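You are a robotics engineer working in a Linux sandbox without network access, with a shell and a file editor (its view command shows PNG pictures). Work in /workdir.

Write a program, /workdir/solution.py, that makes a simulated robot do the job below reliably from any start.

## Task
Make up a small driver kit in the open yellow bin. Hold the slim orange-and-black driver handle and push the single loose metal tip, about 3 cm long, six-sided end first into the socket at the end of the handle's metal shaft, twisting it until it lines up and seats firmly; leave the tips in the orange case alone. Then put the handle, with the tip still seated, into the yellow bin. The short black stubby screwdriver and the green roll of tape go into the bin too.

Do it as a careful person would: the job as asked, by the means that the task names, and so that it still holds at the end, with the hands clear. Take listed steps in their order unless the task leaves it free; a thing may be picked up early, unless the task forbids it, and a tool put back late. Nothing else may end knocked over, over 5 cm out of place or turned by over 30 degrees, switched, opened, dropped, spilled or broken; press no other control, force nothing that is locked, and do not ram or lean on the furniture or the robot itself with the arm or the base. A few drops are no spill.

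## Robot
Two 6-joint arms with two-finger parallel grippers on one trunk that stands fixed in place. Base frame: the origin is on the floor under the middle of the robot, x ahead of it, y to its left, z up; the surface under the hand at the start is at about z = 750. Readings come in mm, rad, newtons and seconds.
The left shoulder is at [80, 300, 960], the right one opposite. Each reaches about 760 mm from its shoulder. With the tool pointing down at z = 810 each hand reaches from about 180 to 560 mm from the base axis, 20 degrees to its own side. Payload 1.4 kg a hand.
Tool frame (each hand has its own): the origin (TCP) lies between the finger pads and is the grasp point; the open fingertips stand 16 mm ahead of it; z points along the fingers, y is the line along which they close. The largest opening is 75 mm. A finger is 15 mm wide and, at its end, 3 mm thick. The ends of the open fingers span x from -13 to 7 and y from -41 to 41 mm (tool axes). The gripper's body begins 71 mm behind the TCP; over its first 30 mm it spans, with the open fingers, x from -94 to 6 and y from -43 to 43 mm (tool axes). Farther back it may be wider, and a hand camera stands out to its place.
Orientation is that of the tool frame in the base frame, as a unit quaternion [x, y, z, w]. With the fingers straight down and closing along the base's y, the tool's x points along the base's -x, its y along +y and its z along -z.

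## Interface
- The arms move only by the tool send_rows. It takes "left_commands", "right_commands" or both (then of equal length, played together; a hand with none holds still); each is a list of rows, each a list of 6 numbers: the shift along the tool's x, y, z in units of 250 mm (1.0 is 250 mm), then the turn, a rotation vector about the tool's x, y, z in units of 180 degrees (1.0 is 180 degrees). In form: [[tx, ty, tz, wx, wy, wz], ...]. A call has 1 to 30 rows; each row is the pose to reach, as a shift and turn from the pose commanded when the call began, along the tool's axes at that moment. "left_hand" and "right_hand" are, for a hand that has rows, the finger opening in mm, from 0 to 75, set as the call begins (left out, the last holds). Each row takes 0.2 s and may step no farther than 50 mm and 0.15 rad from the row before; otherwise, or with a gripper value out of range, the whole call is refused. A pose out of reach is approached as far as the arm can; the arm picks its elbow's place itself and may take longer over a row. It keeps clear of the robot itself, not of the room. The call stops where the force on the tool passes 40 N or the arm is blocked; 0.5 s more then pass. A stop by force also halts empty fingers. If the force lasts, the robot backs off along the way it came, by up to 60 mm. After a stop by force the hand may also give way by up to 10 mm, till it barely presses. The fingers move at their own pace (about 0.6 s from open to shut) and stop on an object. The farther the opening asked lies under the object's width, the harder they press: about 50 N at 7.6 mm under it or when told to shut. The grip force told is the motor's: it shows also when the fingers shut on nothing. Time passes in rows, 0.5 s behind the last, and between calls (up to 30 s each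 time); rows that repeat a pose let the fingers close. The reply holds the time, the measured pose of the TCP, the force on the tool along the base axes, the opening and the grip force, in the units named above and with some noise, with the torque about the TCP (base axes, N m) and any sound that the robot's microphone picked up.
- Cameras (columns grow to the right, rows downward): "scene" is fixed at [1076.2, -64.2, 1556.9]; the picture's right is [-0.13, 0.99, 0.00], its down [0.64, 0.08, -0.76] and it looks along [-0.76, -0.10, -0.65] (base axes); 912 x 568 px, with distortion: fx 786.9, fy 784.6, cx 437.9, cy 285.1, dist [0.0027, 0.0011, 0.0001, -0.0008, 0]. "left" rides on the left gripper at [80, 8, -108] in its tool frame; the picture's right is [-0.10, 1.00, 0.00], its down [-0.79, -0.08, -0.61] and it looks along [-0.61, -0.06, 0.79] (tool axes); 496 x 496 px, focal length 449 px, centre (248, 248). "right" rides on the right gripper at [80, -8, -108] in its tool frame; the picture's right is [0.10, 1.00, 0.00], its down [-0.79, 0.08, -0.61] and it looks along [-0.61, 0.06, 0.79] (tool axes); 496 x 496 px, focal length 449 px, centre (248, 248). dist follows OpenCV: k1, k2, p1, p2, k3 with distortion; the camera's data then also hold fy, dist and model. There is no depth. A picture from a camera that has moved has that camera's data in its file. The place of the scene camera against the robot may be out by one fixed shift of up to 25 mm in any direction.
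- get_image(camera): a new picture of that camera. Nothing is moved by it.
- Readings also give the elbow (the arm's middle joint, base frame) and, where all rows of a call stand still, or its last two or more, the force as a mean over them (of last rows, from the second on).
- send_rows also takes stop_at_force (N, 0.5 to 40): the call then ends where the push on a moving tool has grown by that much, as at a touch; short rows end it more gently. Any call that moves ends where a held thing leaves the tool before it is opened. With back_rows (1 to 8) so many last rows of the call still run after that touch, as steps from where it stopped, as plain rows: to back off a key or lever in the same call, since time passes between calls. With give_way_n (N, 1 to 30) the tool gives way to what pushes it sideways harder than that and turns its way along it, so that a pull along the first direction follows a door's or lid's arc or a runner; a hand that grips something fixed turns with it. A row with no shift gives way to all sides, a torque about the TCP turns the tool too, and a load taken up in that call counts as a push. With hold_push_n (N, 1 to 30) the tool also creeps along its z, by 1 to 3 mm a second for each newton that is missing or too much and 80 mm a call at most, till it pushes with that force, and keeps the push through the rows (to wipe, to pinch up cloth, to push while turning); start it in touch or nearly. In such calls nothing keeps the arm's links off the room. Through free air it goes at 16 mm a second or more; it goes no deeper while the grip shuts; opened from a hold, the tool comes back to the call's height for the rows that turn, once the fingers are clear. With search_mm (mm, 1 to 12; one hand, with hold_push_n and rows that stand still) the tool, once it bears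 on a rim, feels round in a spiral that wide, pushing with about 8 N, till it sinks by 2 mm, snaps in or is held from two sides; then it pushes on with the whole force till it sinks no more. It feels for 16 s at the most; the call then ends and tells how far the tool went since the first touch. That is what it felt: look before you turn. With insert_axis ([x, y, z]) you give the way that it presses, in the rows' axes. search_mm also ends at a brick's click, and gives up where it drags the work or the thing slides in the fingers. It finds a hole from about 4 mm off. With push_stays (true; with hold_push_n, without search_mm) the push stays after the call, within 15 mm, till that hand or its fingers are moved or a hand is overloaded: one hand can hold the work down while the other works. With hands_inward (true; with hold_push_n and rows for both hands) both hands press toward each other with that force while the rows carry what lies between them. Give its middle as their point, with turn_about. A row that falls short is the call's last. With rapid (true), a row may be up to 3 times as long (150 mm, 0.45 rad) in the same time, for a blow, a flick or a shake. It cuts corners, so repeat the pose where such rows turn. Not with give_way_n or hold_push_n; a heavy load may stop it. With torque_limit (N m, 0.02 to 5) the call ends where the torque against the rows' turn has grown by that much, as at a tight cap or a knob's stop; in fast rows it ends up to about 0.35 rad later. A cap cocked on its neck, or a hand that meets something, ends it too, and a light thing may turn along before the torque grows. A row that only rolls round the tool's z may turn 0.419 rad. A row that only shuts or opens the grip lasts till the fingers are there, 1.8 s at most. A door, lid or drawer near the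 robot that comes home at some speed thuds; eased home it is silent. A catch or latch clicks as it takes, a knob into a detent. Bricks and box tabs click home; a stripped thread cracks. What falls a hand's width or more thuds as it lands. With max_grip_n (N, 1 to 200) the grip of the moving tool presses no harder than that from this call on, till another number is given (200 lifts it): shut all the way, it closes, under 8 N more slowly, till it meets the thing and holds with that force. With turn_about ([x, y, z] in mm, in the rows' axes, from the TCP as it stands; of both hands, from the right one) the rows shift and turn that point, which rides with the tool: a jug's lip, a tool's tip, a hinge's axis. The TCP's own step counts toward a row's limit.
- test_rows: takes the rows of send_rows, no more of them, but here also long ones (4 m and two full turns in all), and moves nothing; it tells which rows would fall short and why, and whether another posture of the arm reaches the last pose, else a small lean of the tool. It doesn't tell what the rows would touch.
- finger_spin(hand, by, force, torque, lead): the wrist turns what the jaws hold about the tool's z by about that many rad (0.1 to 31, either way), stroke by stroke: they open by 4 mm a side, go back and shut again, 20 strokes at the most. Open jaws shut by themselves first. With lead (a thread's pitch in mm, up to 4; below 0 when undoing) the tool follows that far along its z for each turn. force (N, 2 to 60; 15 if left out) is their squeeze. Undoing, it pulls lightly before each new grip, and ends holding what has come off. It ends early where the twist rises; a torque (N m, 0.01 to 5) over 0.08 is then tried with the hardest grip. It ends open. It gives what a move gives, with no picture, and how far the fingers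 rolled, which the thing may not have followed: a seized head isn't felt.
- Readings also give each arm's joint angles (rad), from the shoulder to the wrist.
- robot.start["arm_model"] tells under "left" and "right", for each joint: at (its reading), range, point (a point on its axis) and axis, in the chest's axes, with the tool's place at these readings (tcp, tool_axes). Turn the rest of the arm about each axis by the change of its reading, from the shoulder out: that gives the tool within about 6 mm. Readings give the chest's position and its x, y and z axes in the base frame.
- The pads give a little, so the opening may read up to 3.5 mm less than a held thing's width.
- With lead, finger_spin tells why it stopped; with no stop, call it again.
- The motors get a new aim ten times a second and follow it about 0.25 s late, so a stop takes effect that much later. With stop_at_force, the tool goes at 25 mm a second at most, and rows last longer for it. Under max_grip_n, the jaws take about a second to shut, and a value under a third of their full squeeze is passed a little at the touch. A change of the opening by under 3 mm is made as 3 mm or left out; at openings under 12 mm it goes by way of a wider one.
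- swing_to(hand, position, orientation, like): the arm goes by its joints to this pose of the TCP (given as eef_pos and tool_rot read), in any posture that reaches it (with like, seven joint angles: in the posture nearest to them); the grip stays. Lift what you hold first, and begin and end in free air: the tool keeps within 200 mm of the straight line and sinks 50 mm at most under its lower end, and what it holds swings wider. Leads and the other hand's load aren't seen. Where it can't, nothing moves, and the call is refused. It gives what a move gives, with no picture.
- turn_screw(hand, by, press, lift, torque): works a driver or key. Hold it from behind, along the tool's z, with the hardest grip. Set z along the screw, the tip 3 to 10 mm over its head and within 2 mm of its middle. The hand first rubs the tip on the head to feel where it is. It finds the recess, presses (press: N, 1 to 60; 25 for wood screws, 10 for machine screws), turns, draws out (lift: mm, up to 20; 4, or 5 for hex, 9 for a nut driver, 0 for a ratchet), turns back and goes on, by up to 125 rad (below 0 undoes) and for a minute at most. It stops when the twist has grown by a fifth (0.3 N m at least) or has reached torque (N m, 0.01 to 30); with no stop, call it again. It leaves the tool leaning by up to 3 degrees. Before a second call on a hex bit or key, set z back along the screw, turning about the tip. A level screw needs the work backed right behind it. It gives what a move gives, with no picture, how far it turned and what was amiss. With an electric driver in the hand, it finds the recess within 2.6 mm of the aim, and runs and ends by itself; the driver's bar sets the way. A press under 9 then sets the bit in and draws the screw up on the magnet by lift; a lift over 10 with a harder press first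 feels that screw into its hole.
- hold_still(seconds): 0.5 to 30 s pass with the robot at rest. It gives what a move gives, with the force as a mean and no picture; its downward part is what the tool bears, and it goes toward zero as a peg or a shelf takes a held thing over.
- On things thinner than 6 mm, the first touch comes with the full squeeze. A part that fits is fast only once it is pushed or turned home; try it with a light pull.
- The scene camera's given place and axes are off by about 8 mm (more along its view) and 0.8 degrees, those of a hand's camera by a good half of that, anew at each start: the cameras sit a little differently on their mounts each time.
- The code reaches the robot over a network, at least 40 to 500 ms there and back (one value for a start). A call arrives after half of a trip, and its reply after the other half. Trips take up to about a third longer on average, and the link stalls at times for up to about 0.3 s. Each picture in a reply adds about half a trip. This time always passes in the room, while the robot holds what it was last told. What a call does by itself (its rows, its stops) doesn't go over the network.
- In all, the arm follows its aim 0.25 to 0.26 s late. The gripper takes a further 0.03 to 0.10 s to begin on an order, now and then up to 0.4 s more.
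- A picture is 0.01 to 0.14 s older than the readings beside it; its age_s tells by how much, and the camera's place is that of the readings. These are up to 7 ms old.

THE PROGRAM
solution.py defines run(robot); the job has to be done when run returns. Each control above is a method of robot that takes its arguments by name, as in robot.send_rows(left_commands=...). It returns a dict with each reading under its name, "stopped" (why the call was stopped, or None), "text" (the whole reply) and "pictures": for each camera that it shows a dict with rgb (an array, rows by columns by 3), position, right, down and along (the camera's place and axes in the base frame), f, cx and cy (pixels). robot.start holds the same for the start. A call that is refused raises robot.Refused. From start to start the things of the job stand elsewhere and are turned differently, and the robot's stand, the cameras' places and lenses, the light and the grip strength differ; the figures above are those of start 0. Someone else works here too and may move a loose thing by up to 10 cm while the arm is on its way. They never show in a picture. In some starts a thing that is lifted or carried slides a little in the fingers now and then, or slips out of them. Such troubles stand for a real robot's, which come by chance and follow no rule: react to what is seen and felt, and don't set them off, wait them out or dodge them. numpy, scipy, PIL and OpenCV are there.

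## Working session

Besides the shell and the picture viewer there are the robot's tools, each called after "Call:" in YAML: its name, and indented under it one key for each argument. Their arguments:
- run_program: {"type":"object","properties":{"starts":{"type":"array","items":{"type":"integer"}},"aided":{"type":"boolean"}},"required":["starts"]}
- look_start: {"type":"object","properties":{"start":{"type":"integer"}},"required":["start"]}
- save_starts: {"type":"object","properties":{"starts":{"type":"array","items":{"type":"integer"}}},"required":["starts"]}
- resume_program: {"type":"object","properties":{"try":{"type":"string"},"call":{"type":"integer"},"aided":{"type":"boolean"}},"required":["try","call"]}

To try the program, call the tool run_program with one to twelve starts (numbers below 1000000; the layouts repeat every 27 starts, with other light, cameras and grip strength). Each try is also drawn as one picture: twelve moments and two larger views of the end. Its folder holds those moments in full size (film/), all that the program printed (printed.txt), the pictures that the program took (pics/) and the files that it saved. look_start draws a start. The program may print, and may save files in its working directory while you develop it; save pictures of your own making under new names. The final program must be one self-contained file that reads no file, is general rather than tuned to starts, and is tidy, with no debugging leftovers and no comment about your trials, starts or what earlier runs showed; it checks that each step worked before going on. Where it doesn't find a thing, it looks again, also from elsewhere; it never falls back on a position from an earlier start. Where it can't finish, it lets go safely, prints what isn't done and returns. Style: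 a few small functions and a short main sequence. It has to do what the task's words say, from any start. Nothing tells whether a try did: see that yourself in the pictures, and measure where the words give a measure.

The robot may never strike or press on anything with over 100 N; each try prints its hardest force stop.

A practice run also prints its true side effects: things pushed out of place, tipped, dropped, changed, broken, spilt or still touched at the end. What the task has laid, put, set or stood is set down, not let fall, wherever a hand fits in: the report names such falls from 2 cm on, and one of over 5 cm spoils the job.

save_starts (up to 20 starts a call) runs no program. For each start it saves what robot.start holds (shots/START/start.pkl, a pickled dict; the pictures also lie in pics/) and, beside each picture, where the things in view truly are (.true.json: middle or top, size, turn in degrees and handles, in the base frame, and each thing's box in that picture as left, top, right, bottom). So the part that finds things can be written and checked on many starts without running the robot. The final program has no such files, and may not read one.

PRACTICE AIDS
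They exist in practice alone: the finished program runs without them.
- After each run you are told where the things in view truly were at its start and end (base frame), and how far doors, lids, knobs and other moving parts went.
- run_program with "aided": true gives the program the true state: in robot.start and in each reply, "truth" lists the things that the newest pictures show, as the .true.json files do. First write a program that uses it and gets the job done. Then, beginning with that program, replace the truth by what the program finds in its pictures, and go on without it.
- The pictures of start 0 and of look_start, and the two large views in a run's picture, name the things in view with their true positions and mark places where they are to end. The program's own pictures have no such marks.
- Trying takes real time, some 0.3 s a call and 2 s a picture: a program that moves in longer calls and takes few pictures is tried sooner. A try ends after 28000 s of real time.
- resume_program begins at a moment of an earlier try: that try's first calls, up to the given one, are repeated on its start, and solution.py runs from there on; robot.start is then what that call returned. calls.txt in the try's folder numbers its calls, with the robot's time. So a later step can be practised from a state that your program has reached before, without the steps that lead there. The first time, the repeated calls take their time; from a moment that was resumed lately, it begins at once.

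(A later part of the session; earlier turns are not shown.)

```bash
cd /workdir; cat src/f_grip.py src/h_main.py
```

```text
# ---------------------------------------------------------------- handling things

LOW, HIGH = 835, 945  # heights of the TCP that clear the things on the mat, and the bin
DISCORD = 28  # by how much the two arms may differ on one place
HAND_BODY = np.array([(x, side * y, z) for side in (-1, 0, 1) for x, y, z in (
    (0, 41, 16), (7, 55, -25), (-25, 55, -25), (7, 68, -68), (-45, 68, -68), (-94, 68, -68), (-94, 43, -101),
    (50, 10, -108), (100, 15, -98), (-100, 45, -166), (0, 45, -166), (-44, 45, -240))])
WIDTH = {"tip": 4, "handle": 18, "stubby": 35, "tape": 16}
SQUEEZE = {"tip": 200, "handle": 200, "stubby": 35, "tape": 25}
SURE = {"tip": 0.7, "handle": 0.6, "stubby": 0.62, "tape": 0.7}


@dataclass
class Grip:
    """How a hand takes a thing: its heading against the thing's, its pitch, the TCP's place ahead of and
    beside the thing's centre, and a skew that the closing fingers take out."""
    turn: float
    pitch: float
    ahead: float
    beside: float = 0
    skew: float = 0

    def pose(self, thing):
        yaw = thing.yaw + self.turn
        p = thing.centre + rz(np.radians(yaw)) @ [self.ahead, self.beside, 0]
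        return np.append(p[:2], TABLE + 15), down(yaw + self.skew, self.pitch)


def wall_grips(pitches):
    return [Grip(turn, pitch, -pitch / 5, beside)
            for turn, pitch, beside in product(range(0, 360, 30), pitches, (-24, 24))]


def any_grips(name):
    pitches = (20, 0, -20, -35, -45)
    if name == "tape":
        return wall_grips(pitches)
    return [Grip(turn, pitch, -pitch / 5, 0, skew) for turn, pitch, skew in product((0, 180), pitches, (0, -25, 25))]


class Bench:
    """Finds, takes and sets down the things of the job."""

    def __init__(self, robot):
        self.arms = Arms(robot)
        self.eyes = Eyes(robot, self.arms)
        self.held = {}  # hand: the thing's name and the grip
        self.last_seen, self.taken = {}, {}
        self.bin, self.meetings = None, []

    def free_hands(self):
        return [hand for hand in SIDE if hand not in self.held]

    def bin_distance(self, pose):
        return self.bin.distance(pose[0] + HAND_BODY @ pose[1].T).min() if self.bin else 0

    def comfort(self, hand, pose, margin=0):
        """From 1 for a pose well within reach and clear of the bin down to 0 for one that cannot be taken."""
        value = min(slack(hand, pose) / 0.3, 1) - 0.25
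        if value > 0:
            beyond = pose[0] + 25 * UP + margin * heading(bearing(pose[0] - base(hand))), pose[1]
            value = min(value, slack(hand, beyond) / 0.2 - 0.1, self.bin_distance(pose) / 50 - 0.2)
        return max(value, 0) / 0.75

    def route(self, hand, goal):
        """Joint stations up, across and down to a pose, as low as the bin allows; None if there is no way."""
        start = forward(hand, self.arms.aim(hand))
        for height in (LOW, HIGH):
            up, back = ([inverse(hand, p) for p in column(hand, pose, height)] for pose in (start, goal))
            across = [forward(hand, q) for q in waypoints(hand, [up[-1], back[-1]])]
            if height == HIGH or all(self.bin_distance(pose) > 30 and pose[0][2] > LOW - 20 for pose in across):
                if self.arms.allows(hand, up + back[::-1]):
                    return up + back[::-1]

    def travel(self, hand, goal, gap=None):
        stations = self.route(hand, goal)
        if not stations:
            raise Failed(f"the {hand} arm has no way to {goal[0].round()}")
        self.arms.move(hand, stations, gap)
        self.check_hold(hand)

    def stand_clear(self, hand, point):
        """Take a hand away from a point at which the other is to work. With a load it stays low over the mat."""
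        p, R = self.arms.pose(hand)
        if np.linalg.norm((p - point)[:2]) > 300 and (point[1] - p[1]) * SIDE[hand] < -250:
            return
        if hand in self.held:
            places = FLOOR[::3, ::3].reshape(-1, 3)
            places = places[((point[1] - places[:, 1]) * SIDE[hand] < -310) & (self.eyes.room(places) > 20)]
            for place in sorted(places, key=lambda place: np.linalg.norm(place - p))[:60]:
                pose = np.append(place[:2], LOW), down(bearing(base(hand) - place), self.held[hand][1].pitch)
                if self.comfort(hand, pose) > 0.5 and self.route(hand, pose):
                    return self.travel(hand, pose)
        self.park(hand)

    def park(self, hand):
        out = 30 * SIDE[hand]
        self.travel(hand, (base(hand) + 280 * heading(out) + 15 * UP, down(out + 180)))

    def look_at(self, hand, point, height=HIGH, swing=0):
        """A view of a point on the table from a free hand, or None if the hand cannot get there."""
        yaw = bearing(base(hand) - point) + swing
        for pitch in (10, 0, -10, -20, -30, -40):
            R = down(yaw, pitch)
            eye, sight = R @ self.eyes.given[hand], R @ [-0.55, 0, 1]
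            p = point - eye + sight * (height + eye[2] - point[2]) / sight[2]
            out = (p - base(hand)) * [1, 1, 0]
            pose = p + unit(out) * max(0, 240 - np.linalg.norm(out)), R
            if slack(hand, pose) > 0.1 and (height >= HIGH or self.bin_distance(pose) > 45):
                self.stand_clear(OTHER[hand], p)
                if self.route(hand, pose):
                    self.travel(hand, pose, 75)
                    view = self.eyes.view(hand)
                    self.eyes.chart(view, point, 220)
                    return view

    def sweep(self):
        """Views of the whole table within reach."""
        yield self.eyes.view("scene")
        for inward, radius, hand in product((45, 10, -25, -60), (470, 300), self.free_hands()):
            view = self.look_at(hand, (base(hand) + radius * heading(-inward * SIDE[hand])) * [1, 1, 0] + TABLE * UP)
            if view:
                yield view

    def find_bin(self):
        for view in self.sweep():
            guess, match = spot_bin(view)
            if match > 0.15:
                with suppress(Failed):
                    return self.look_at_bin(guess)
        raise Failed("the bin was not found")

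    def look_at_bin(self, guess):
        """Fit the bin from above its back wall, and return that view."""
        for _ in range(3):
            pose = column("right", (guess.point(15, 0, 0), down(guess.yaw + 180, -10)), 975)[-1]
            self.stand_clear("left", pose[0])
            self.travel("right", pose, None if "right" in self.held else 75)
            view = self.eyes.view("right")
            found, match = fit_bin(view, guess, self.arms.pose("right")[0])
            if match < 0.6:
                found, match = spot_bin(view)
            elif np.linalg.norm(found.centre - guess.centre) < 45 and abs(found.yaw - guess.yaw) < 15:
                self.bin = found
                return view
            if match < 0.2:
                break
            guess = found
        raise Failed("the bin is not where it seemed to be")

    def candidates(self, view, name, centre, reach):
        return [thing for thing in detect(view, name, centre, reach) if not self.bin.covers(thing.centre)
                and min(np.linalg.norm((thing.centre - base(hand))[:2]) for hand in SIDE) < 680]

    def guesses(self, name):
        if name in self.last_seen:
            yield self.last_seen[name]
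        for view in self.sweep():
            found = self.candidates(view, name, FLOOR.mean((0, 1)), 520)
            yield from (thing for thing in found if thing.score > 0.6 * SURE[name])

    def examine(self, guess):
        """Look at a guess from high up and then from close by. Returns the thing if it is there."""
        hand = min(self.free_hands(), key=lambda hand: np.linalg.norm(guess.centre - base(hand)))
        thing, sure = None, SURE[guess.name]
        for swing in (0, 60 * SIDE[hand], -60 * SIDE[hand]):
            view = self.look_at(hand, guess.centre, HIGH, swing)
            found = view and self.candidates(view, guess.name, guess.centre, 160)
            if found and found[0].score > sure:
                thing = guess = found[0]
                view = self.look_at(hand, thing.centre, LOW, swing)
                if not view:
                    break
                view.trust = 0.75
                closer = self.candidates(view, thing.name, thing.centre, 130)
                if closer and closer[0].score > sure:
                    return closer[0]
            elif found and found[0].score > 0.6 * sure:
                guess = found[0]
            elif guess.score < sure:
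                break
        return thing

    def find(self, name):
        for guess in self.guesses(name):
            thing = self.examine(guess)
            if thing:
                self.last_seen[name] = thing
                return thing
        raise Failed(f"the {name} was not found")

    def choose_grip(self, thing, hand, grips):
        """The best of these grips that a hand can take on a thing, or None."""
        radius = np.linalg.norm((thing.centre - base(hand))[:2])
        natural = np.interp(radius, [200, 320, 480, 620], [20, 0, 0, -30])
        rated = []
        for grip in grips:
            p, R = pose = grip.pose(thing)
            comfort = self.comfort(hand, pose)
            if comfort > 0:
                outer_finger = p + rz(np.radians(thing.yaw + grip.turn)) @ [0, 1.8 * grip.beside, 0]
                room = min(self.eyes.room([outer_finger])[0], 30) if grip.beside else 0
                rated.append((comfort + room / 25 - abs(grip.pitch - natural) / 50 - abs(grip.skew) / 40, grip))
        for _, grip in sorted(rated, key=lambda pair: -pair[0])[:12]:
            self.stand_clear(OTHER[hand], thing.centre)
            if self.route(hand, raised(grip.pose(thing), -8)):
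                return grip

    def choose_place(self, name, hand, grip, taker=None, grips=()):
        """Where a hand can lay a thing on bare mat so that `taker` can take it with one of `grips`."""
        for thing in self.last_seen.values():
            self.eyes.mark(thing, False)
        places = FLOOR[::3, ::3].reshape(-1, 3) + SHAPES[name].height * UP
        for arm in (hand, taker or hand):
            places = places[abs(np.linalg.norm((places - base(arm))[:, :2], axis=1) - 410) < 150]
        things = [Thing(name, place, yaw) for place in places for yaw in range(0, 360, 20)]
        rooms = self.eyes.room([thing.spine() for thing in things]).min(1) - SHAPES[name].radius
        best, top = None, 0
        for k in np.argsort(-rooms):
            space = min(rooms[k], 60) / 30
            if rooms[k] < 20 or space + 1 <= top:
                break
            comfort = self.comfort(hand, grip.pose(things[k]))
            if taker and comfort > max(top - space, 0):
                comfort = min(comfort, max(self.comfort(taker, g.pose(things[k]), DISCORD) for g in grips if not g.skew))
            if comfort > max(top - space, 0.15):
                best, top = things[k], space + comfort
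        if not best and taker:
            raise Failed(f"there is no room to hand the {name} over")
        return best or self.taken[name]

    def check_hold(self, hand):
        if hand in self.held:
            name, _ = self.held[hand]
            if not 0.3 * WIDTH[name] < self.arms.gap(hand) < WIDTH[name] + 4:
                self.release(hand)
                raise Failed(f"the {hand} hand does not hold the {name}")

    def release(self, hand):
        (name, grip), (p, R) = self.held.pop(hand), self.arms.pose(hand)
        self.last_seen[name] = Thing(name, np.append(p[:2], TABLE), bearing(R[:, 0]) - grip.turn, 1.0)
        self.arms.set_gap(hand, min(max(WIDTH[name], self.arms.gap(hand)) + 12, 75))

    def seated(self):
        return self.arms.sounds[-1:] == ["snap"]

    def in_bin(self, name):
        """Whether a thing was let go at the bin and shows in it."""
        if name not in self.last_seen or self.bin.distance(self.last_seen[name].centre) > 40:
            return False
        found = detect(self.look_at_bin(self.bin), name, self.bin.centre, 140, yellow)
        return any(self.bin.distance(thing.centre) < 15 and thing.score > 0.7 * SURE[name] for thing in found)

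    def sight(self, hand, thing):
        """The thing again, as a hand right over it sees it."""
        view = self.eyes.view(hand)
        view.trust = 0.9
        seen = refine(view, match(view, thing.name, thing.centre, 45, 1.5, thing.yaw + np.arange(-15, 16, 6)))
        if seen.score < 0.45:
            raise Failed(f"the {thing.name} does not lie as it did")
        turn = (seen.yaw - thing.yaw + 90) % 180 - 90
        ray = seen.centre - view.origin
        return replace(seen, yaw=thing.yaw + turn * (thing.name != "tape"), slant=ray / ray[2] - UP)

    def sight_tip(self, hand, tip, table_error):
        """The tip again, placed by its six-sided end, from a hand that stands on the mat round it."""
        view, end = self.eyes.view(hand), tip.centre + 14 * heading(tip.yaw)
        view.origin[2] -= table_error
        seen, score = find_tip_end(view, end, -heading(tip.yaw), 9)
        if score < 0.5:
            raise Failed("the tip does not lie between the fingers")
        return replace(tip, centre=tip.centre + (seen - end) * [1, 1, 0])

    def settle(self, hand, thing, grip):
        """Set the open fingers on the mat round a thing, till they are in place. Returns the thing as last seen."""
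        seen, table_error = thing, 0
        for _ in range(6):
            goal = raised(grip.pose(thing), table_error)
            self.arms.touch(hand, goal)
            p = self.arms.pose(hand)[0]
            table_error = p[2] - TABLE - 15
            if table_error > 12:
                raise Failed(f"the fingers came down on top of something at the {thing.name}")
            self.arms.learn(hand, inverse(hand, (np.append(goal[0][:2], p[2]), goal[1])), 0.8)
            if thing.name == "tip":
                thing = self.sight_tip(hand, thing, table_error)
            else:
                thing = replace(seen, centre=seen.centre + seen.slant * table_error)
            ahead, beside, _ = (p - grip.pose(thing)[0]) @ rz(np.radians(thing.yaw + grip.turn))
            exact = thing.name == "tip" and grip.ahead
            if abs(ahead) < (0.9 if exact else 3.5) and abs(beside) < 3.5 and abs(p[2] - goal[0][2]) < 1.5:
                break
        return thing

    def approach(self, hand, thing, grip):
        """Bring the open fingers over a thing. Returns it as seen from there."""
        height = max(2 * SHAPES[thing.name].height + 10, 24)
        self.travel(hand, raised(grip.pose(thing), height), WIDTH[thing.name] + 18)
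        for _ in range(3):
            self.arms.hover(hand, raised(grip.pose(thing), height))
            before, thing = thing, self.sight(hand, thing)
            steady = np.linalg.norm(thing.centre - before.centre) < 7 and abs(thing.yaw - before.yaw) < 8
            if steady or slack(hand, grip.pose(thing)) < 0:
                break
        return thing

    def pick(self, hand, thing, grip):
        name, arms = thing.name, self.arms
        if name == "tip" and grip.skew:  # a first pinch turns it square to the fingers
            thing = self.settle(hand, thing, replace(grip, ahead=0))
            arms.set_gap(hand, 0)
            arms.set_gap(hand, WIDTH[name] + 18)
            thing, grip = replace(thing, yaw=thing.yaw + grip.skew), replace(grip, skew=0)
        self.taken[name] = self.settle(hand, thing, grip)
        self.held[hand] = name, replace(grip, skew=0)
        arms.set_gap(hand, 0, SQUEEZE[name])
        self.check_hold(hand)
        self.eyes.mark(self.last_seen.pop(name), True)
        self.lift(hand, raised(arms.pose(hand), 10))

    def lift(self, hand, pose, height=LOW):
        self.arms.move(hand, [inverse(hand, p) for p in column(hand, pose, height)])
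        self.check_hold(hand)

    def put(self, hand, pose, leeway):
        """Set the held thing down and let go, unless the hand is stopped more than `leeway` too high."""
        self.travel(hand, raised(pose, 20))
        self.arms.touch(hand, pose)
        self.check_hold(hand)
        too_high = self.arms.pose(hand)[0][2] - pose[0][2]
        if too_high < leeway:
            self.arms.follow(hand, [inverse(hand, raised(pose, too_high))])
            self.release(hand)
        self.lift(hand, raised(pose, max(too_high, 0) + 10))
        return hand not in self.held

    def lay_down(self, hand, taker=None, grips=()):
        name, grip = self.held[hand]
        place = self.choose_place(name, hand, grip, taker, grips)
        if OTHER[hand] in self.free_hands():
            self.look_at(OTHER[hand], place.centre)
            place = self.choose_place(name, hand, grip, taker, grips)
        self.stand_clear(OTHER[hand], place.centre)
        if not self.put(hand, grip.pose(place), 25):
            self.eyes.mark(place, False)
            raise Failed(f"something lies where the {name} was to go")

    def fetch(self, name, hand, grips):
        """Get a thing into a hand with one of these grips, laying it down in between where needed."""
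        for _ in range(3):
            for holder, (held, grip) in list(self.held.items()):
                if held == name and holder == hand and grip in grips:
                    return
                if held == name or holder == hand:
                    self.lay_down(holder, *((hand, grips) if held == name else ()))
            thing = self.find(name)
            helpers = sorted(self.free_hands(), key=lambda free: np.linalg.norm(thing.centre - base(free)))
            for taker, choice in [(hand, grips)] + [(helper, any_grips(name)) for helper in helpers]:
                grip = self.choose_grip(thing, taker, choice)
                if grip:
                    thing = self.approach(taker, thing, grip)
                    if slack(taker, grip.pose(thing)) > 0.04:
                        self.pick(taker, thing, grip)
                        break
            else:
                raise Failed(f"the {name} cannot be reached")
        raise Failed(f"the {name} could not be brought into the {hand} hand")

    def recover(self):
        """After a setback, see what the hands still hold and raise them."""
        for hand in SIDE:
            with suppress(Failed):
                self.check_hold(hand)
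            with suppress(Failed):
                self.lift(hand, raised(self.arms.pose(hand), 5))
                self.arms.align(hand)

    def clear_hands(self):
        """Lay down whatever is held, and take both hands out of the way."""
        for hand in 2 * list(SIDE):
            with suppress(Failed):
                if hand in self.held:
                    self.lay_down(hand)
                self.park(hand)


# ---------------------------------------------------------------- the job

BIN_PLACES = {"handle": (122, -26), "stubby": (122, 18), "tape": (183, 0)}  # from the back wall, from the middle
ATTEMPTS = 5


def find_bin(bench, attempt):
    bench.clear_hands()
    bench.eyes.chart(bench.eyes.view("scene"), FLOOR[0, 0], np.inf)
    bench.find_bin()


def seat_tip(bench, attempt):
    parts = [("handle", "left", HANDLE_GRIPS), ("tip", "right", TIP_GRIPS)]
    mating = Mating(bench)
    for _ in range(4):
        for part in parts[::-1] if attempt % 2 else parts:
            bench.fetch(*part)
        if mating.measure():
            return mating.seat()
        bench.lay_down("right", "right", TIP_GRIPS)
    raise Failed("the tip does not sit well in the fingers")


def bin_pose(bin, name, pitch, spread=1):
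    """Where the hand sets a thing down in the bin, leaning so that its body stays between the walls."""
    along, across = np.array(BIN_PLACES[name]) * [1, spread]
    return bin.point(max(along, 122 - 1.1 * pitch), across, 15), down(bin.yaw + 180, pitch, -0.62 * across)


def stow(bench, attempt, name):
    if bench.in_bin(name):
        return
    if name == "handle" and not bench.seated():
        seat_tip(bench, attempt)
    pitches = (-20, -30, -40) if name == "tape" else (0, -10, -20, -30)
    pitch = next((p for p in pitches if slack("right", raised(bin_pose(bench.bin, name, p), 20)) > 0.1), None)
    if pitch is None:
        raise Failed("the bin is out of reach")
    grips = wall_grips([pitch]) if name == "tape" else [Grip(0, pitch, -24 * (name == "handle") - pitch / 5)]
    bench.fetch(name, "right", grips)
    for spread, leeway in ((1, 15), (0.6, 22), (0, 40)):
        bench.look_at_bin(bench.bin)
        if bench.put("right", bin_pose(bench.bin, name, pitch, spread), leeway):
            break
    if not bench.in_bin(name):
        raise Failed(f"the {name} does not show in the bin")


def persist(bench, step, *arguments):
    """Try a step till it works; returns whether it did."""
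    for attempt in range(ATTEMPTS):
        try:
            step(bench, attempt, *arguments)
            return True
        except (Failed, ValueError) as failure:
            print(f"Setback: {failure}.")
            bench.recover()
            if attempt:
                bench.clear_hands()
    return False


def run(robot):
    bench = Bench(robot)
    bin_found = persist(bench, find_bin)
    for name in ("handle", "stubby", "tape"):
        if not (bin_found and persist(bench, stow, name)):
            print(f"Not done: the {name} is not in the bin.")
    if not bench.seated():
        print("Not done: the tip is not seated in the handle.")
    bench.clear_hands()
```

```bash
cd /workdir; cat dev_tail.py; cat mt.sh; cat lg.sh; cat exp2.py; ls; ls /tmp/*.py
```

```text
# ---- development only
import pickle, traceback, time
np.set_printoptions(precision=1, suppress=True, linewidth=200)
_out = open('out.txt', 'w'); _log = []; _st = {'n': 0, 'depth': 0}
def note(*a): print(' ' * _st['depth'] + f"[{_st['n']}]", *a, file=_out, flush=True)
def _fmt(x):
    if isinstance(x, Thing): return f'{x.name}{x.centre[:2]} {x.yaw:.0f} s{x.score:.2f}'
    if isinstance(x, Grip): return f'G({x.turn},{x.pitch},{x.ahead},{x.beside},{x.skew})'
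    if isinstance(x, Bin): return f'bin{x.centre[:2]} {x.yaw:.1f}'
    if isinstance(x, tuple) and len(x) == 2 and getattr(x[1], 'shape', 0) == (3, 3): return f'{x[0]} x{x[1][:,0].round(2).tolist()} y{x[1][:,1].round(2).tolist()}'
    if isinstance(x, list) and len(x) > 3: return f'list{len(x)}'
    if isinstance(x, (list, tuple)): return '(' + ', '.join(_fmt(y) for y in x) + ')'
    if isinstance(x, (float, np.floating)): return f'{x:.2f}'
    if isinstance(x, (str, int, np.ndarray, bool, type(None))): return str(x)
    return ''
def _wrap(owner, name, before=False, extra=None):
    f = owner[name] if isinstance(owner, dict) else getattr(owner, name)
    def g(*a, **k):
        if before: note(name, *map(_fmt, a)); _st['depth'] += 1
        try: r = f(*a, **k)
        except Exception as e:
            if not getattr(e, 'noted', 0): e.noted = 1; note('!!', name, repr(e))
            raise
        finally:
            if before: _st['depth'] -= 1
        if not before: note(name, *map(_fmt, a), '->', _fmt(r), extra(*a) if extra else '')
        return r
    if isinstance(owner, dict): owner[name] = g
    else: setattr(owner, name, g)
for n in ('approach', 'pick', 'put', 'lay_down', 'find', 'look_at_bin'): _wrap(Bench, n, True)
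for n in ('in_bin', 'candidates', 'choose_grip', 'choose_place', 'sight', 'sight_tip'): _wrap(Bench, n)
_wrap(globals(), 'fit_bin')
_wrap(Mating, 'gauge', extra=lambda s: f'shift {s.shift} off {s.offset()}')
_wrap(Mating, 'measure', extra=lambda s: s.tip and f'socket {s.socket[0]} {np.degrees(Rotation.from_matrix((ry(np.radians(20)) @ rz(np.pi)).T @ s.socket[1]).as_rotvec())} tip {s.tip[0]} {np.degrees(Rotation.from_matrix(s.tip[1]).as_rotvec())}')
_wrap(Arms, 'touch', extra=lambda s, h, p: s.pose(h)[0] - p[0])
_wrap(Arms, 'set_gap', extra=lambda s, h, *g: s.gap(h))
_wrap(Mating, 'look', extra=lambda s, *r: f'shift {s.shift} bend {np.degrees(s.bend)} off {s.offset()}')
for n in ('place', 'creep', 'press'): _wrap(Mating, n, extra=lambda s, *a: f'off {s.offset()} {s.arms.sounds} gap {s.arms.gap("right")}')
_wrap(Mating, 'meet', extra=lambda s: _fmt(s.mouth()))
_look = Mating.look
def _look2(s, *reach):
    r = _look(s, *reach); m = s.mouth(); t = compose(s.arms.pose('right'), s.tip)
    back = Rotation.from_rotvec(-s.bend).as_matrix()
    _log.append((_st['n'], 'geo', {'right': (m, t), 'left': (compose(s.arms.pose('left'), s.socket), (t[0] - s.shift, back @ t[1]))}, None, None)); return r
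Mating.look = _look2
class _Robot:
    def __init__(s, r): s.r, s.start, s.Refused, s.last = r, r.start, r.Refused, r.start
    def __getattr__(s, name):
        def call(**k):
            _st['n'] += 1; rep = getattr(s.r, name)(**k)
            if name == 'get_image':
                pic = dict(rep['pictures'][k['camera']]); _log.append((_st['n'], k['camera'], pic, {a: b for a, b in s.last.items() if a not in ('pictures', 'truth', 'arm_model', 'text')}, rep.get('truth')))
            elif name == 'test_rows':
                if 'fall short' in rep['text']: note('test', rep['text'][:130])
            else:
                s.last = rep
                if rep.get('heard'): note('HEARD', rep['heard'])
                if rep['stopped'] or 'out of reach' in rep['text']: note('STOP', rep['stopped'], [v for a, v in rep.items() if 'out of reach' in a])
            return rep
        return call
_run = run
def print(*a, _p=print, **k):
    if 'file' in k: return _p(*a, **k)
    note('PRINT', *a); _p(*a)
_Eyes = Eyes.__init__
def _keep(s, *a): _Eyes(s, *a); _st['eyes'] = s
Eyes.__init__ = _keep
def run(robot):
    try: _run(_Robot(robot))
    except Exception: note(traceback.format_exc()[-900:])
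    note('END', _st['eyes'].place, round(time.process_time()))
    pickle.dump(_log, open('log.pkl', 'wb'))
# one line per start: mating trace and setbacks
for d in /workdir/runs/$1*; do r=$(basename $d); sh /workdir/lg.sh $r 'measure|meet |look |gauge|HEARD|PRINT' 190 | sed 's/.*look 6 .*off/E/; s/.*look 4 .*off/c/; s/.*look 8 .*off/P/; s/.*look 28 .*/L/; s/.*!! look.*/-/; s/.*gauge -> \([^ ]*\).*/g\1/; s/== .workdir.runs.//; s/.out.txt//; s/.*HEARD//; s/.*measure -> True socket \[\([^]]*\)\] \[ *\([^ ]*\) .*tip \[\([^ ]*\) [^[]*\[ *\([^ ]*\) .*/M(\1 f\2 t\3 \4)/; s/.*PRINT/!!/; s/: the commanded pose.*//' | tr '\n' ' ' | sed "s/  */ /g; s/\[ /[/g; s/ \]/]/g" | cut -c1-${2:-700}; echo; done
# lg.sh RUN [pattern]
for f in /workdir/runs/$1*/out.txt; do echo "== $f"; grep -v '^  File\|^    \|^ *~\|^$' $f | sed 's/ x\[[^]]*\] y\[[^]]*\]//g; s/-> None//; s/  */ /g' | grep -E "${2:-.}" | cut -c1-${3:-170}; done

def setup(robot, left, right):
    robot.start = dict(robot.start); robot.start['pictures'] = {h: robot.r.get_image(camera=h)['pictures'][h] for h in SIDE}
    bench = Bench(robot)
    bench.eyes.place = {'left': np.array(left), 'right': np.array(right)}
    bench.held = {'left': ('handle', HANDLE_GRIPS[0]), 'right': ('tip', TIP_GRIPS[0])}
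    for h in SIDE: bench.arms.align(h)
    return bench
_send = Arms.send
def run(robot):
    bench = setup(_Robot(robot), *CAMS)
    m = Mating(bench); home = m.arms.joints('left'), m.arms.joints('right')
    p, R = m.arms.pose('right'); place = p + R @ [54, 0, 14], R
    try:
        for k in range(TRIALS):
            m = Mating(bench); m.anchor()
            try:
                m.measure(); m.arms.move('left', [inverse('left', m.hands_at(place, 35)['left'])]); m.aim(); m.drive((m.enter(), 0, 0)); print('OK')
            except Failed as f: print('no', f)
            m.press([m.offset()[0] - 8, 0, 0], [0, 0, 0], [0, 0, 0]); m.press([-20, 0, 0], [0, 0, 0], [-2.5, 0, 0]); m.press([-25, 0, 0], [0, 0, 0], [0, 0, 0]); m.arms.sounds.clear()
            m.arms.move('right', [home[1]])
    except Exception: note(traceback.format_exc()[-900:])
    note('END', _st['eyes'].place, round(time.process_time()))
    pickle.dump(_log, open('log.pkl', 'wb'))
__pycache__
build.sh
cv.py
dbg.py
dev.py
dev_tail.py
dt.py
ed.py
exp.py
exp1.py
exp2.py
exp3.py
exp_head.py
exp_ins.py
exp_pick.py
fine.py
fine2.py
geo.py
geo2.py
ib.py
kin.py
lg.sh
lv.py
ms.py
mt.sh
out.txt
pics
prof.py
reg.py
runs
sg.py
shots
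show.sh
soft.py
solution.py
src
start0
t_det.py
t_hand.py
t_place.py
t_scene.py
tipz.py
tl.py
tools.py
view.py
vis.py
/tmp/c.py
/tmp/d.py
/tmp/dep.py
/tmp/e.py
/tmp/fam.py
/tmp/fr.py
/tmp/fr2.py
/tmp/fr3.py
/tmp/fs.py
/tmp/fv.py
/tmp/g_mate_051.py
/tmp/keep.py
/tmp/lib.py
/tmp/lk.py
/tmp/m.py
/tmp/ms2.py
/tmp/ms3.py
/tmp/ms4.py
/tmp/ms5.py
/tmp/s.py
/tmp/t.py
/tmp/v.py
```

```bash
cd /workdir; cat /tmp/fr3.py; echo ----; cat /tmp/ms4.py; echo ----; cat /tmp/lib.py | head -40; echo ----; cat /tmp/fs.py; echo; sh mt.sh 058 900
```

```text
from lv import *
np.set_printoptions(precision=1,suppress=True,linewidth=220); ims=[]
for d in sorted(glob.glob('runs/05[78]*')+glob.glob('runs/052*')):
    run=d[5:]; L,place=loadrun(run); out=[]; kinds=dict((int(a),b) for a,b in re.findall(r'\[(\d+)\] look +(\d+)',open(d+'/out.txt').read())); R=[];T=[]
    for i,e in enumerate(L):
        if e[1]!='geo' or kinds.get(e[0]) not in ('4','6','3'): continue
        v=mkview(L[i-1],place); st=L[i-1][3]; tipf=compose(invert(pose(st,'right')),e[2]['right'][1])
        end=e[2]['left'][1][0]; back=-e[2]['left'][1][1][:,0]; ac=v.frame(end,back)[0]; mo=e[2]['left'][0][0]
        try:
            p,a,r=fit_rod(v,end,back,clean_brass,2.2,(3.5,tipf[0][0]-8),0,3); x=(p-end)@ac; y=(p-mo)@ac
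        except Failed: x=y=np.nan; p=end; a=back; r=0
        T.append(f'{x:.1f}'+(f'(E{y:.1f})' if kinds[e[0]]=='6' else ''))
        if not abs(x)<0.45 and run[:3]!='052':
            im=v.strip(p,a,ac,np.arange(-4,14,.09),np.arange(-7,7,.09)); im=(np.clip(im/1.2,0,1)**.7*255).astype(np.uint8)[...,::-1].copy()
            for q in (0,3.5,tipf[0][0]-8):
                for sg in (-1,1): cv2.circle(im,(int((7+sg*r)/.09),int((q+4)/.09)),2,(255,0,0),-1)
            cv2.putText(im,f'{run[-3:]} {e[0]} {x:.1f}',(2,14),0,.45,(0,0,255),1); ims.append(im)
        v=mkview(L[i-2],place); m=e[2]['right'][0]
        try: q,ax=find_socket(v,m[0],m[1][:,0],4); R.append((q-m[0])@unit(m[0]-v.origin))
        except Failed: R.append(np.nan)
    print(run[2:],*T[:16],'| ray',np.array(R[:16]))
ims=ims[:30]; ims+= [ims[0]*0]*(-len(ims)%10)
cv2.imwrite('/tmp/a.png',np.vstack([np.hstack(ims[i:i+10]) for i in range(0,len(ims),10)]))
----
from lv import *
for d in sorted(glob.glob('runs/05[0125]*')):
    run=d[5:]; L,place=loadrun(run); out=[]
    for i,e in enumerate(L[:-2]):
        if e[1]=='right' and L[i+1][1]=='left' and L[i+2][1]!='geo' and 2<e[3]['right_finger_gap']<3.6 and e[3]['left_finger_gap']<25:
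            view=mkview(e,place); p,R=pose(e[3],'right')
            end, score = find_tip_end(view, p + R @ [19.5, 0, 14], -R[:, 0], 7); ahead=(end-p)@R[:,0]
            end, axis, radius = fit_rod(view, end, -R[:, 0], 1.5, ahead - 9, 2.15)
            facets = view.strip(end, axis, view.frame(end, axis)[0], np.arange(2, 7, 0.3), np.array([-1.6, -0.6, 0.6, 1.6]))
            ridges = abs(np.diff(light(facets).mean(0)))
            out.append(f"{e[0]}: {max(ridges[0], ridges[2]) - ridges[1]:.3f} {(radius - 2.15) / 5:.3f}")
    print(run[2:],*out[:3],sep=' | ')
----
import numpy as np
from scipy.spatial.transform import Rotation as Rot
np.set_printoptions(precision=2, suppress=True, linewidth=200)
SIDE={'left':1,'right':-1}
UPPER,FORE,FORE_BEND,WRIST=264.0,252.2,0.240,74.2
TCP_OFF=np.array([43.95,0,166.08])
LOW=np.array([-2.58,-1.536,0.035,-1.536,-1.536,-2.059]); HIGH=np.array([2.58,2.059,3.054,1.536,1.536,2.059])
def rx(a): c,s=np.cos(a),np.sin(a); return np.array([[1,0,0],[0,c,-s],[0,s,c]])
def ry(a): c,s=np.cos(a),np.sin(a); return np.array([[c,0,s],[0,1,0],[-s,0,c]])
def rz(a): c,s=np.cos(a),np.sin(a); return np.array([[c,-s,0],[s,c,0],[0,0,1]])
def unit(v): v=np.asarray(v,float); return v/np.linalg.norm(v)
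def fk(h,q):
    A=rz(q[0]); t=q[1]+q[2]+q[3]
    sh=np.array([60,300*SIDE[h],960.])+20*A[:,0]
    el=sh+UPPER*(A@ry(q[1]))[:,2]; w4=el+FORE*(A@ry(q[1]+q[2]-FORE_BEND))[:,2]
    L=A@ry(t); W=w4+WRIST*L[:,2]; R=L@rx(q[4])@rz(q[5])
    return W+R@TCP_OFF,R,(sh,el,w4,W)
def ik(h,p,R):
    W=p-R@TCP_OFF-np.array([60,300*SIDE[h],960.])
    q0=np.arctan2(W[1],W[0]); M=rz(-q0)@R
    q4=-np.arcsin(np.clip(M[1,2],-1,1)); t=np.arctan2(M[0,2],M[2,2])%(2*np.pi); q5=np.arctan2(M[1,0],M[1,1])
    r=np.hypot(W[0],W[1])-20-WRIST*np.sin(t); z=W[2]-WRIST*np.cos(t)
    c=(r*r+z*z-UPPER**2-FORE**2)/(2*UPPER*FORE)
    if abs(c)>1: return None
    b=np.arccos(c); q1=np.arctan2(r,z)-np.arctan2(FORE*np.sin(b),UPPER+FORE*c); q2=b+FORE_BEND
    return np.array([q0,q1,q2,t-q1-q2,q4,q5])
def margin(q):
    if q is None: return -1
    return min((q-LOW).min(),(HIGH-q).min(),q[2]-FORE_BEND-0.15)
def joints(h,a):
    s=-SIDE[h]; return np.array([s*a[0],a[1],a[3],a[4],s*(a[5]-np.pi/2),s*a[6]])
def down(yaw,pitch=0,roll=0):
    return rz(np.radians(yaw))@rx(np.pi)@ry(np.radians(pitch))@rx(np.radians(roll))
import cv2
def mount(h):
    p=np.array([79.5,8.0*SIDE[h],-108.0]); a=unit(-p); r=unit(np.cross(a,[0,0,1.]))
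    r=r*np.sign(r[1]); return p,np.c_[r,np.cross(a,r),a]
def tips(gray):
    g=cv2.GaussianBlur(gray.astype(np.float32),(0,0),.8); out=[]
    for x0,x1 in ((50,200),(296,446)):
----
from lv import *
rows=[]
for d in sorted(glob.glob('runs/05[01]*')):
    run=d[5:]; L,place=loadrun(run)
    for i,e in enumerate(L):
        if e[1]!='geo': continue
        v=mkview(L[i-2],place); m=e[2]['right'][0]
        p,ax,size,sc=find_shaft(v,m[0],m[1][:,0],3)
        if sc<0.65: continue
        ac=v.frame(p,ax)[0]
        o=fit_rod(v,p,ax,[(15,26,3.88)]); s=fit_rod(v,p,ax,[(3,10,4.95)]); b=fit_rod(v,p,ax,[(3,10,4.95),(15,26,3.88)])
        rows.append((run[2:],e[0],(o[0]-p)@ac,(s[0]+6*s[1]-p-6*ax)@ac,b[2][0]/b[2][1],size,sc,v.strip(p,ax,ac,np.arange(-6,34,.1),np.arange(-8,8,.1))))
A=np.array([r[2:7] for r in rows]); np.set_printoptions(precision=2); print(len(A),A.mean(0),A.std(0),A.min(0),A.max(0))
rows.sort(key=lambda r:-abs(r[2]))
ims=[]
for r in rows[:14]+rows[-2:]:
    im=(np.clip(r[7]/1.2,0,1)**.6*255).astype(np.uint8)[...,::-1].copy()
    for t,(a,b) in ((4.95,(3,10)),(3.88,(15,26))):
        for sg in (-1,1):
            for s in (a,b): cv2.circle(im,(int(80+sg*t*10),int(60+s*10)),2,(0,255,0),-1)
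    cv2.putText(im,f'{r[0][0]+r[0][-2:]} {r[1]} {r[2]:.1f}',(2,14),0,.45,(0,0,255),1); ims.append(im)
cv2.imwrite('/tmp/a.png',np.vstack([np.hstack(ims[:8]),np.hstack(ims[8:])]))

058_start101 M(43.9 1.8 -6. f62.7 t18.5 0.) [84] meet -> [380. 40. 840.] [381.3 38.5 840.8] M(44.2 1.8 -7. f59.7 t18.7 0.) L P [-6.2 -0.9 -2.2] c [-2.6 0.6 -2.9] c [-1.4 0.5 -1.9] c [-0.9 0.1 -2.2] E [1.4 -0. 0.2] E [3.7 0. 0.] g7.80 snap g12.89 

058_start102 M(44.4 -4.1 -7.6 f59.5 t19.7 -30.) [67] test right hand would fall short: row 28 (row 28: the arm would meet the robot's body; short by 19.0 mm and 0.0 rad; no clear posture r [76] meet -> [350. 70. 840.] [351.3 70. 840.9] M( 45.2 -3.7 -10.1 f61. t19.7 0.) - L P [-6.3 -0.2 -1.9] c [-1.6 -0.8 -2.6] c [-0.4 -0.6 -2.8] c [-0.5 0.7 -2.] c [-0.7 0.3 -1.8] E [-0.1 -0.8 0.2] E [13.7 2.6 8.] !! Setback: the tip did not enter the socket. M(44.9 -3.8 -9.2 f61.1 t19.7 -30.) [126] meet -> [380. 130. 840.] [383. 130.8 842.3] M( 45.2 -3.7 -10.1 f62.7 t20.3 0.) - L P [-5.4 0.6 -2.] c [-2. 0.9 -1.6] c [-1.1 0.6 -1.9] c [-1. 0.6 -2.2] c [-1.7 -0.8 2.1] c [-0.9 -0.9 -5.8] c [-1. -0.9 -3.6] c [-1.6 0.3 2.9] c [-1.1 -0.1 -4.8] c [-1. -0.5 -2.9] E [0.9 0.1 1.8] E [3.4 -0. 0.1] g6.79 snap g12.11 

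058_start104 M(37.1 -0.1 -6.9 f57.9 t20.5 0.) [76] meet -> [380. 10. 900.] [383.1 11.7 900.] M(37.3 0.1 -7.4 f56.8 t20.7 0.) - L P [-5.8 -0.1 -1.8] c [-1.2 -1.1 -2.5] c [-0.7 0.4 -1.5] c [-0.6 0.2 -1.6] E [0.8 0.2 2.4] E [2.2 0.2 2.1] [106] !! gauge Failed('the tip is beside the socket') !! Setback: the tip is beside the socket. M(34.6 0.2 -5.3 f80. t17.7 0.) [124] meet -> [350. 10. 840.] [355.8 14.4 840.6] [125] measure -> False None !! Setback: the tip has slid in the fingers. [187] test right hand would fall short: row 23 (row 23: the arm would meet the robot's body; short by 11.0 mm and 0.0 rad; another posture of [188] test right hand would fall short: row 19 (row 19: the arm would meet the robot's body; short by 38.0 mm and 0.0 rad; another posture of [189] test right hand would fall short: row 20, 21 (row 20: the arm would meet the robot's body; short by 26.0 mm and 0.0 rad; no cl

058_start105 [69] measure -> False None M(43.1 -0.4 -4.3 f61.9 t20.5 -30.) [114] meet -> [380. 40. 840.] [381.4 40.8 841.4] M(44.1 -0. -7.1 f63.4 t20.5 -30.) - L P [-0.7 -3.8 6.7] P [-4.1 1.4 -2.3] c [-2.1 -2.5 -4.8] c [0.8 -1.8 -3.4] c [0.9 -0.9 -2.8] c [1.4 0.3 -2.6] c [0.1 -0.1 -1.5] c [-2.7 0.3 -1.3] c [-2.9 -0.5 -0.5] c [-2.7 -0.5 -0.6] c [-1.4 -0.3 -1.8] E [11.1 1.5 -2.5] !! Setback: the tip did not enter the socket. M(43.7 -0.2 -5.9 f63.2 t20.7 0.) [180] meet -> [380. -20. 840.] [384.2 -22. 842.] M(43.9 -0.1 -6.5 f55.9 t20.7 0.) L P [-7.2 0.6 -0.8] c [-3.4 -0.7 -2.1] c [-0.7 -0.2 -2.1] E [2.3 -0.2 -3.2] !! Setback: the tip did not enter the socket. [207] test right hand would fall short: row 17, 18, 19 (row 17: the arm would meet the robot's body; short by 13.0 mm and 0.0 rad; no clear p [208] test right hand would fall short: row 16, 17, 18, 19 (row 16: the arm would meet the rob

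058_start106 M(43.9 -0.4 -3.7 f60.9 t20.1 -30.) [77] meet -> [380. 40. 840.] [381.8 39.7 844.] M(44.8 -0.2 -6.7 f59. t20.3 0.) - L P [-7.5 -1.1 -1.5] c [-2.3 0.1 -1.5] c [-0.6 -0.3 -1.2] c [-1.3 -0.6 -2.3] c [-0.9 0.3 -2.] E [1.4 -0. 0.2] E [3.7 -0.1 0.2] g7.27 snap g12.42 

058_start99 M(42.9 -0.2 -5.7 f60.5 t22.1 -30.) [71] meet -> [350. 40. 840.] [351.7 40.1 844.3] M(43.6 0.1 -7.9 f59.1 t22.1 -30.) - - L P [-4.8 0.6 -3.2] c [-2.8 -0.2 -3.5] c [-0.4 -1.1 -3.3] c [-0.4 -0.5 -2.8] c [-1.2 -0. -2.4] E [2.1 1.3 -2.2] !! Setback: the tip did not enter the socket. M(43.5 0.1 -7.4 f60.7 t22.1 -30.) [121] meet -> [350. -20. 840.] [352.5 -19.6 843.] M(42.4 -0. -4.6 f61.1 t22.1 -0.) - - L P [-6.1 -1.1 -1.6] c [-0.8 1.7 -1.8] c [-0.6 0.6 -1.7] c [-0.7 0. -1.6] E [1.7 0. -0.1] E [4.1 -0. -0.3] g7.42 g11.16 g12.63 g12.60 g12.75 g12.86 pop !! Setback: the tip did not snap in. [254] measure -> False None !! Setback: the right hand does not hold the tip. [363] measure -> False None M(42. 0.1 -7.3 f77.3 t20.7 -30.) [406] meet -> [410. 190. 840.] [414.9 190.5 841.3] M(42.4 0.1 -8.3 f77.3 t20.7 -30.) - - L P [-5. -1. -3.6] c [-3.8 -2.3 -3.3] c [-0.5 -0.5 -1.8] E [1.8 0.3 -0.
```

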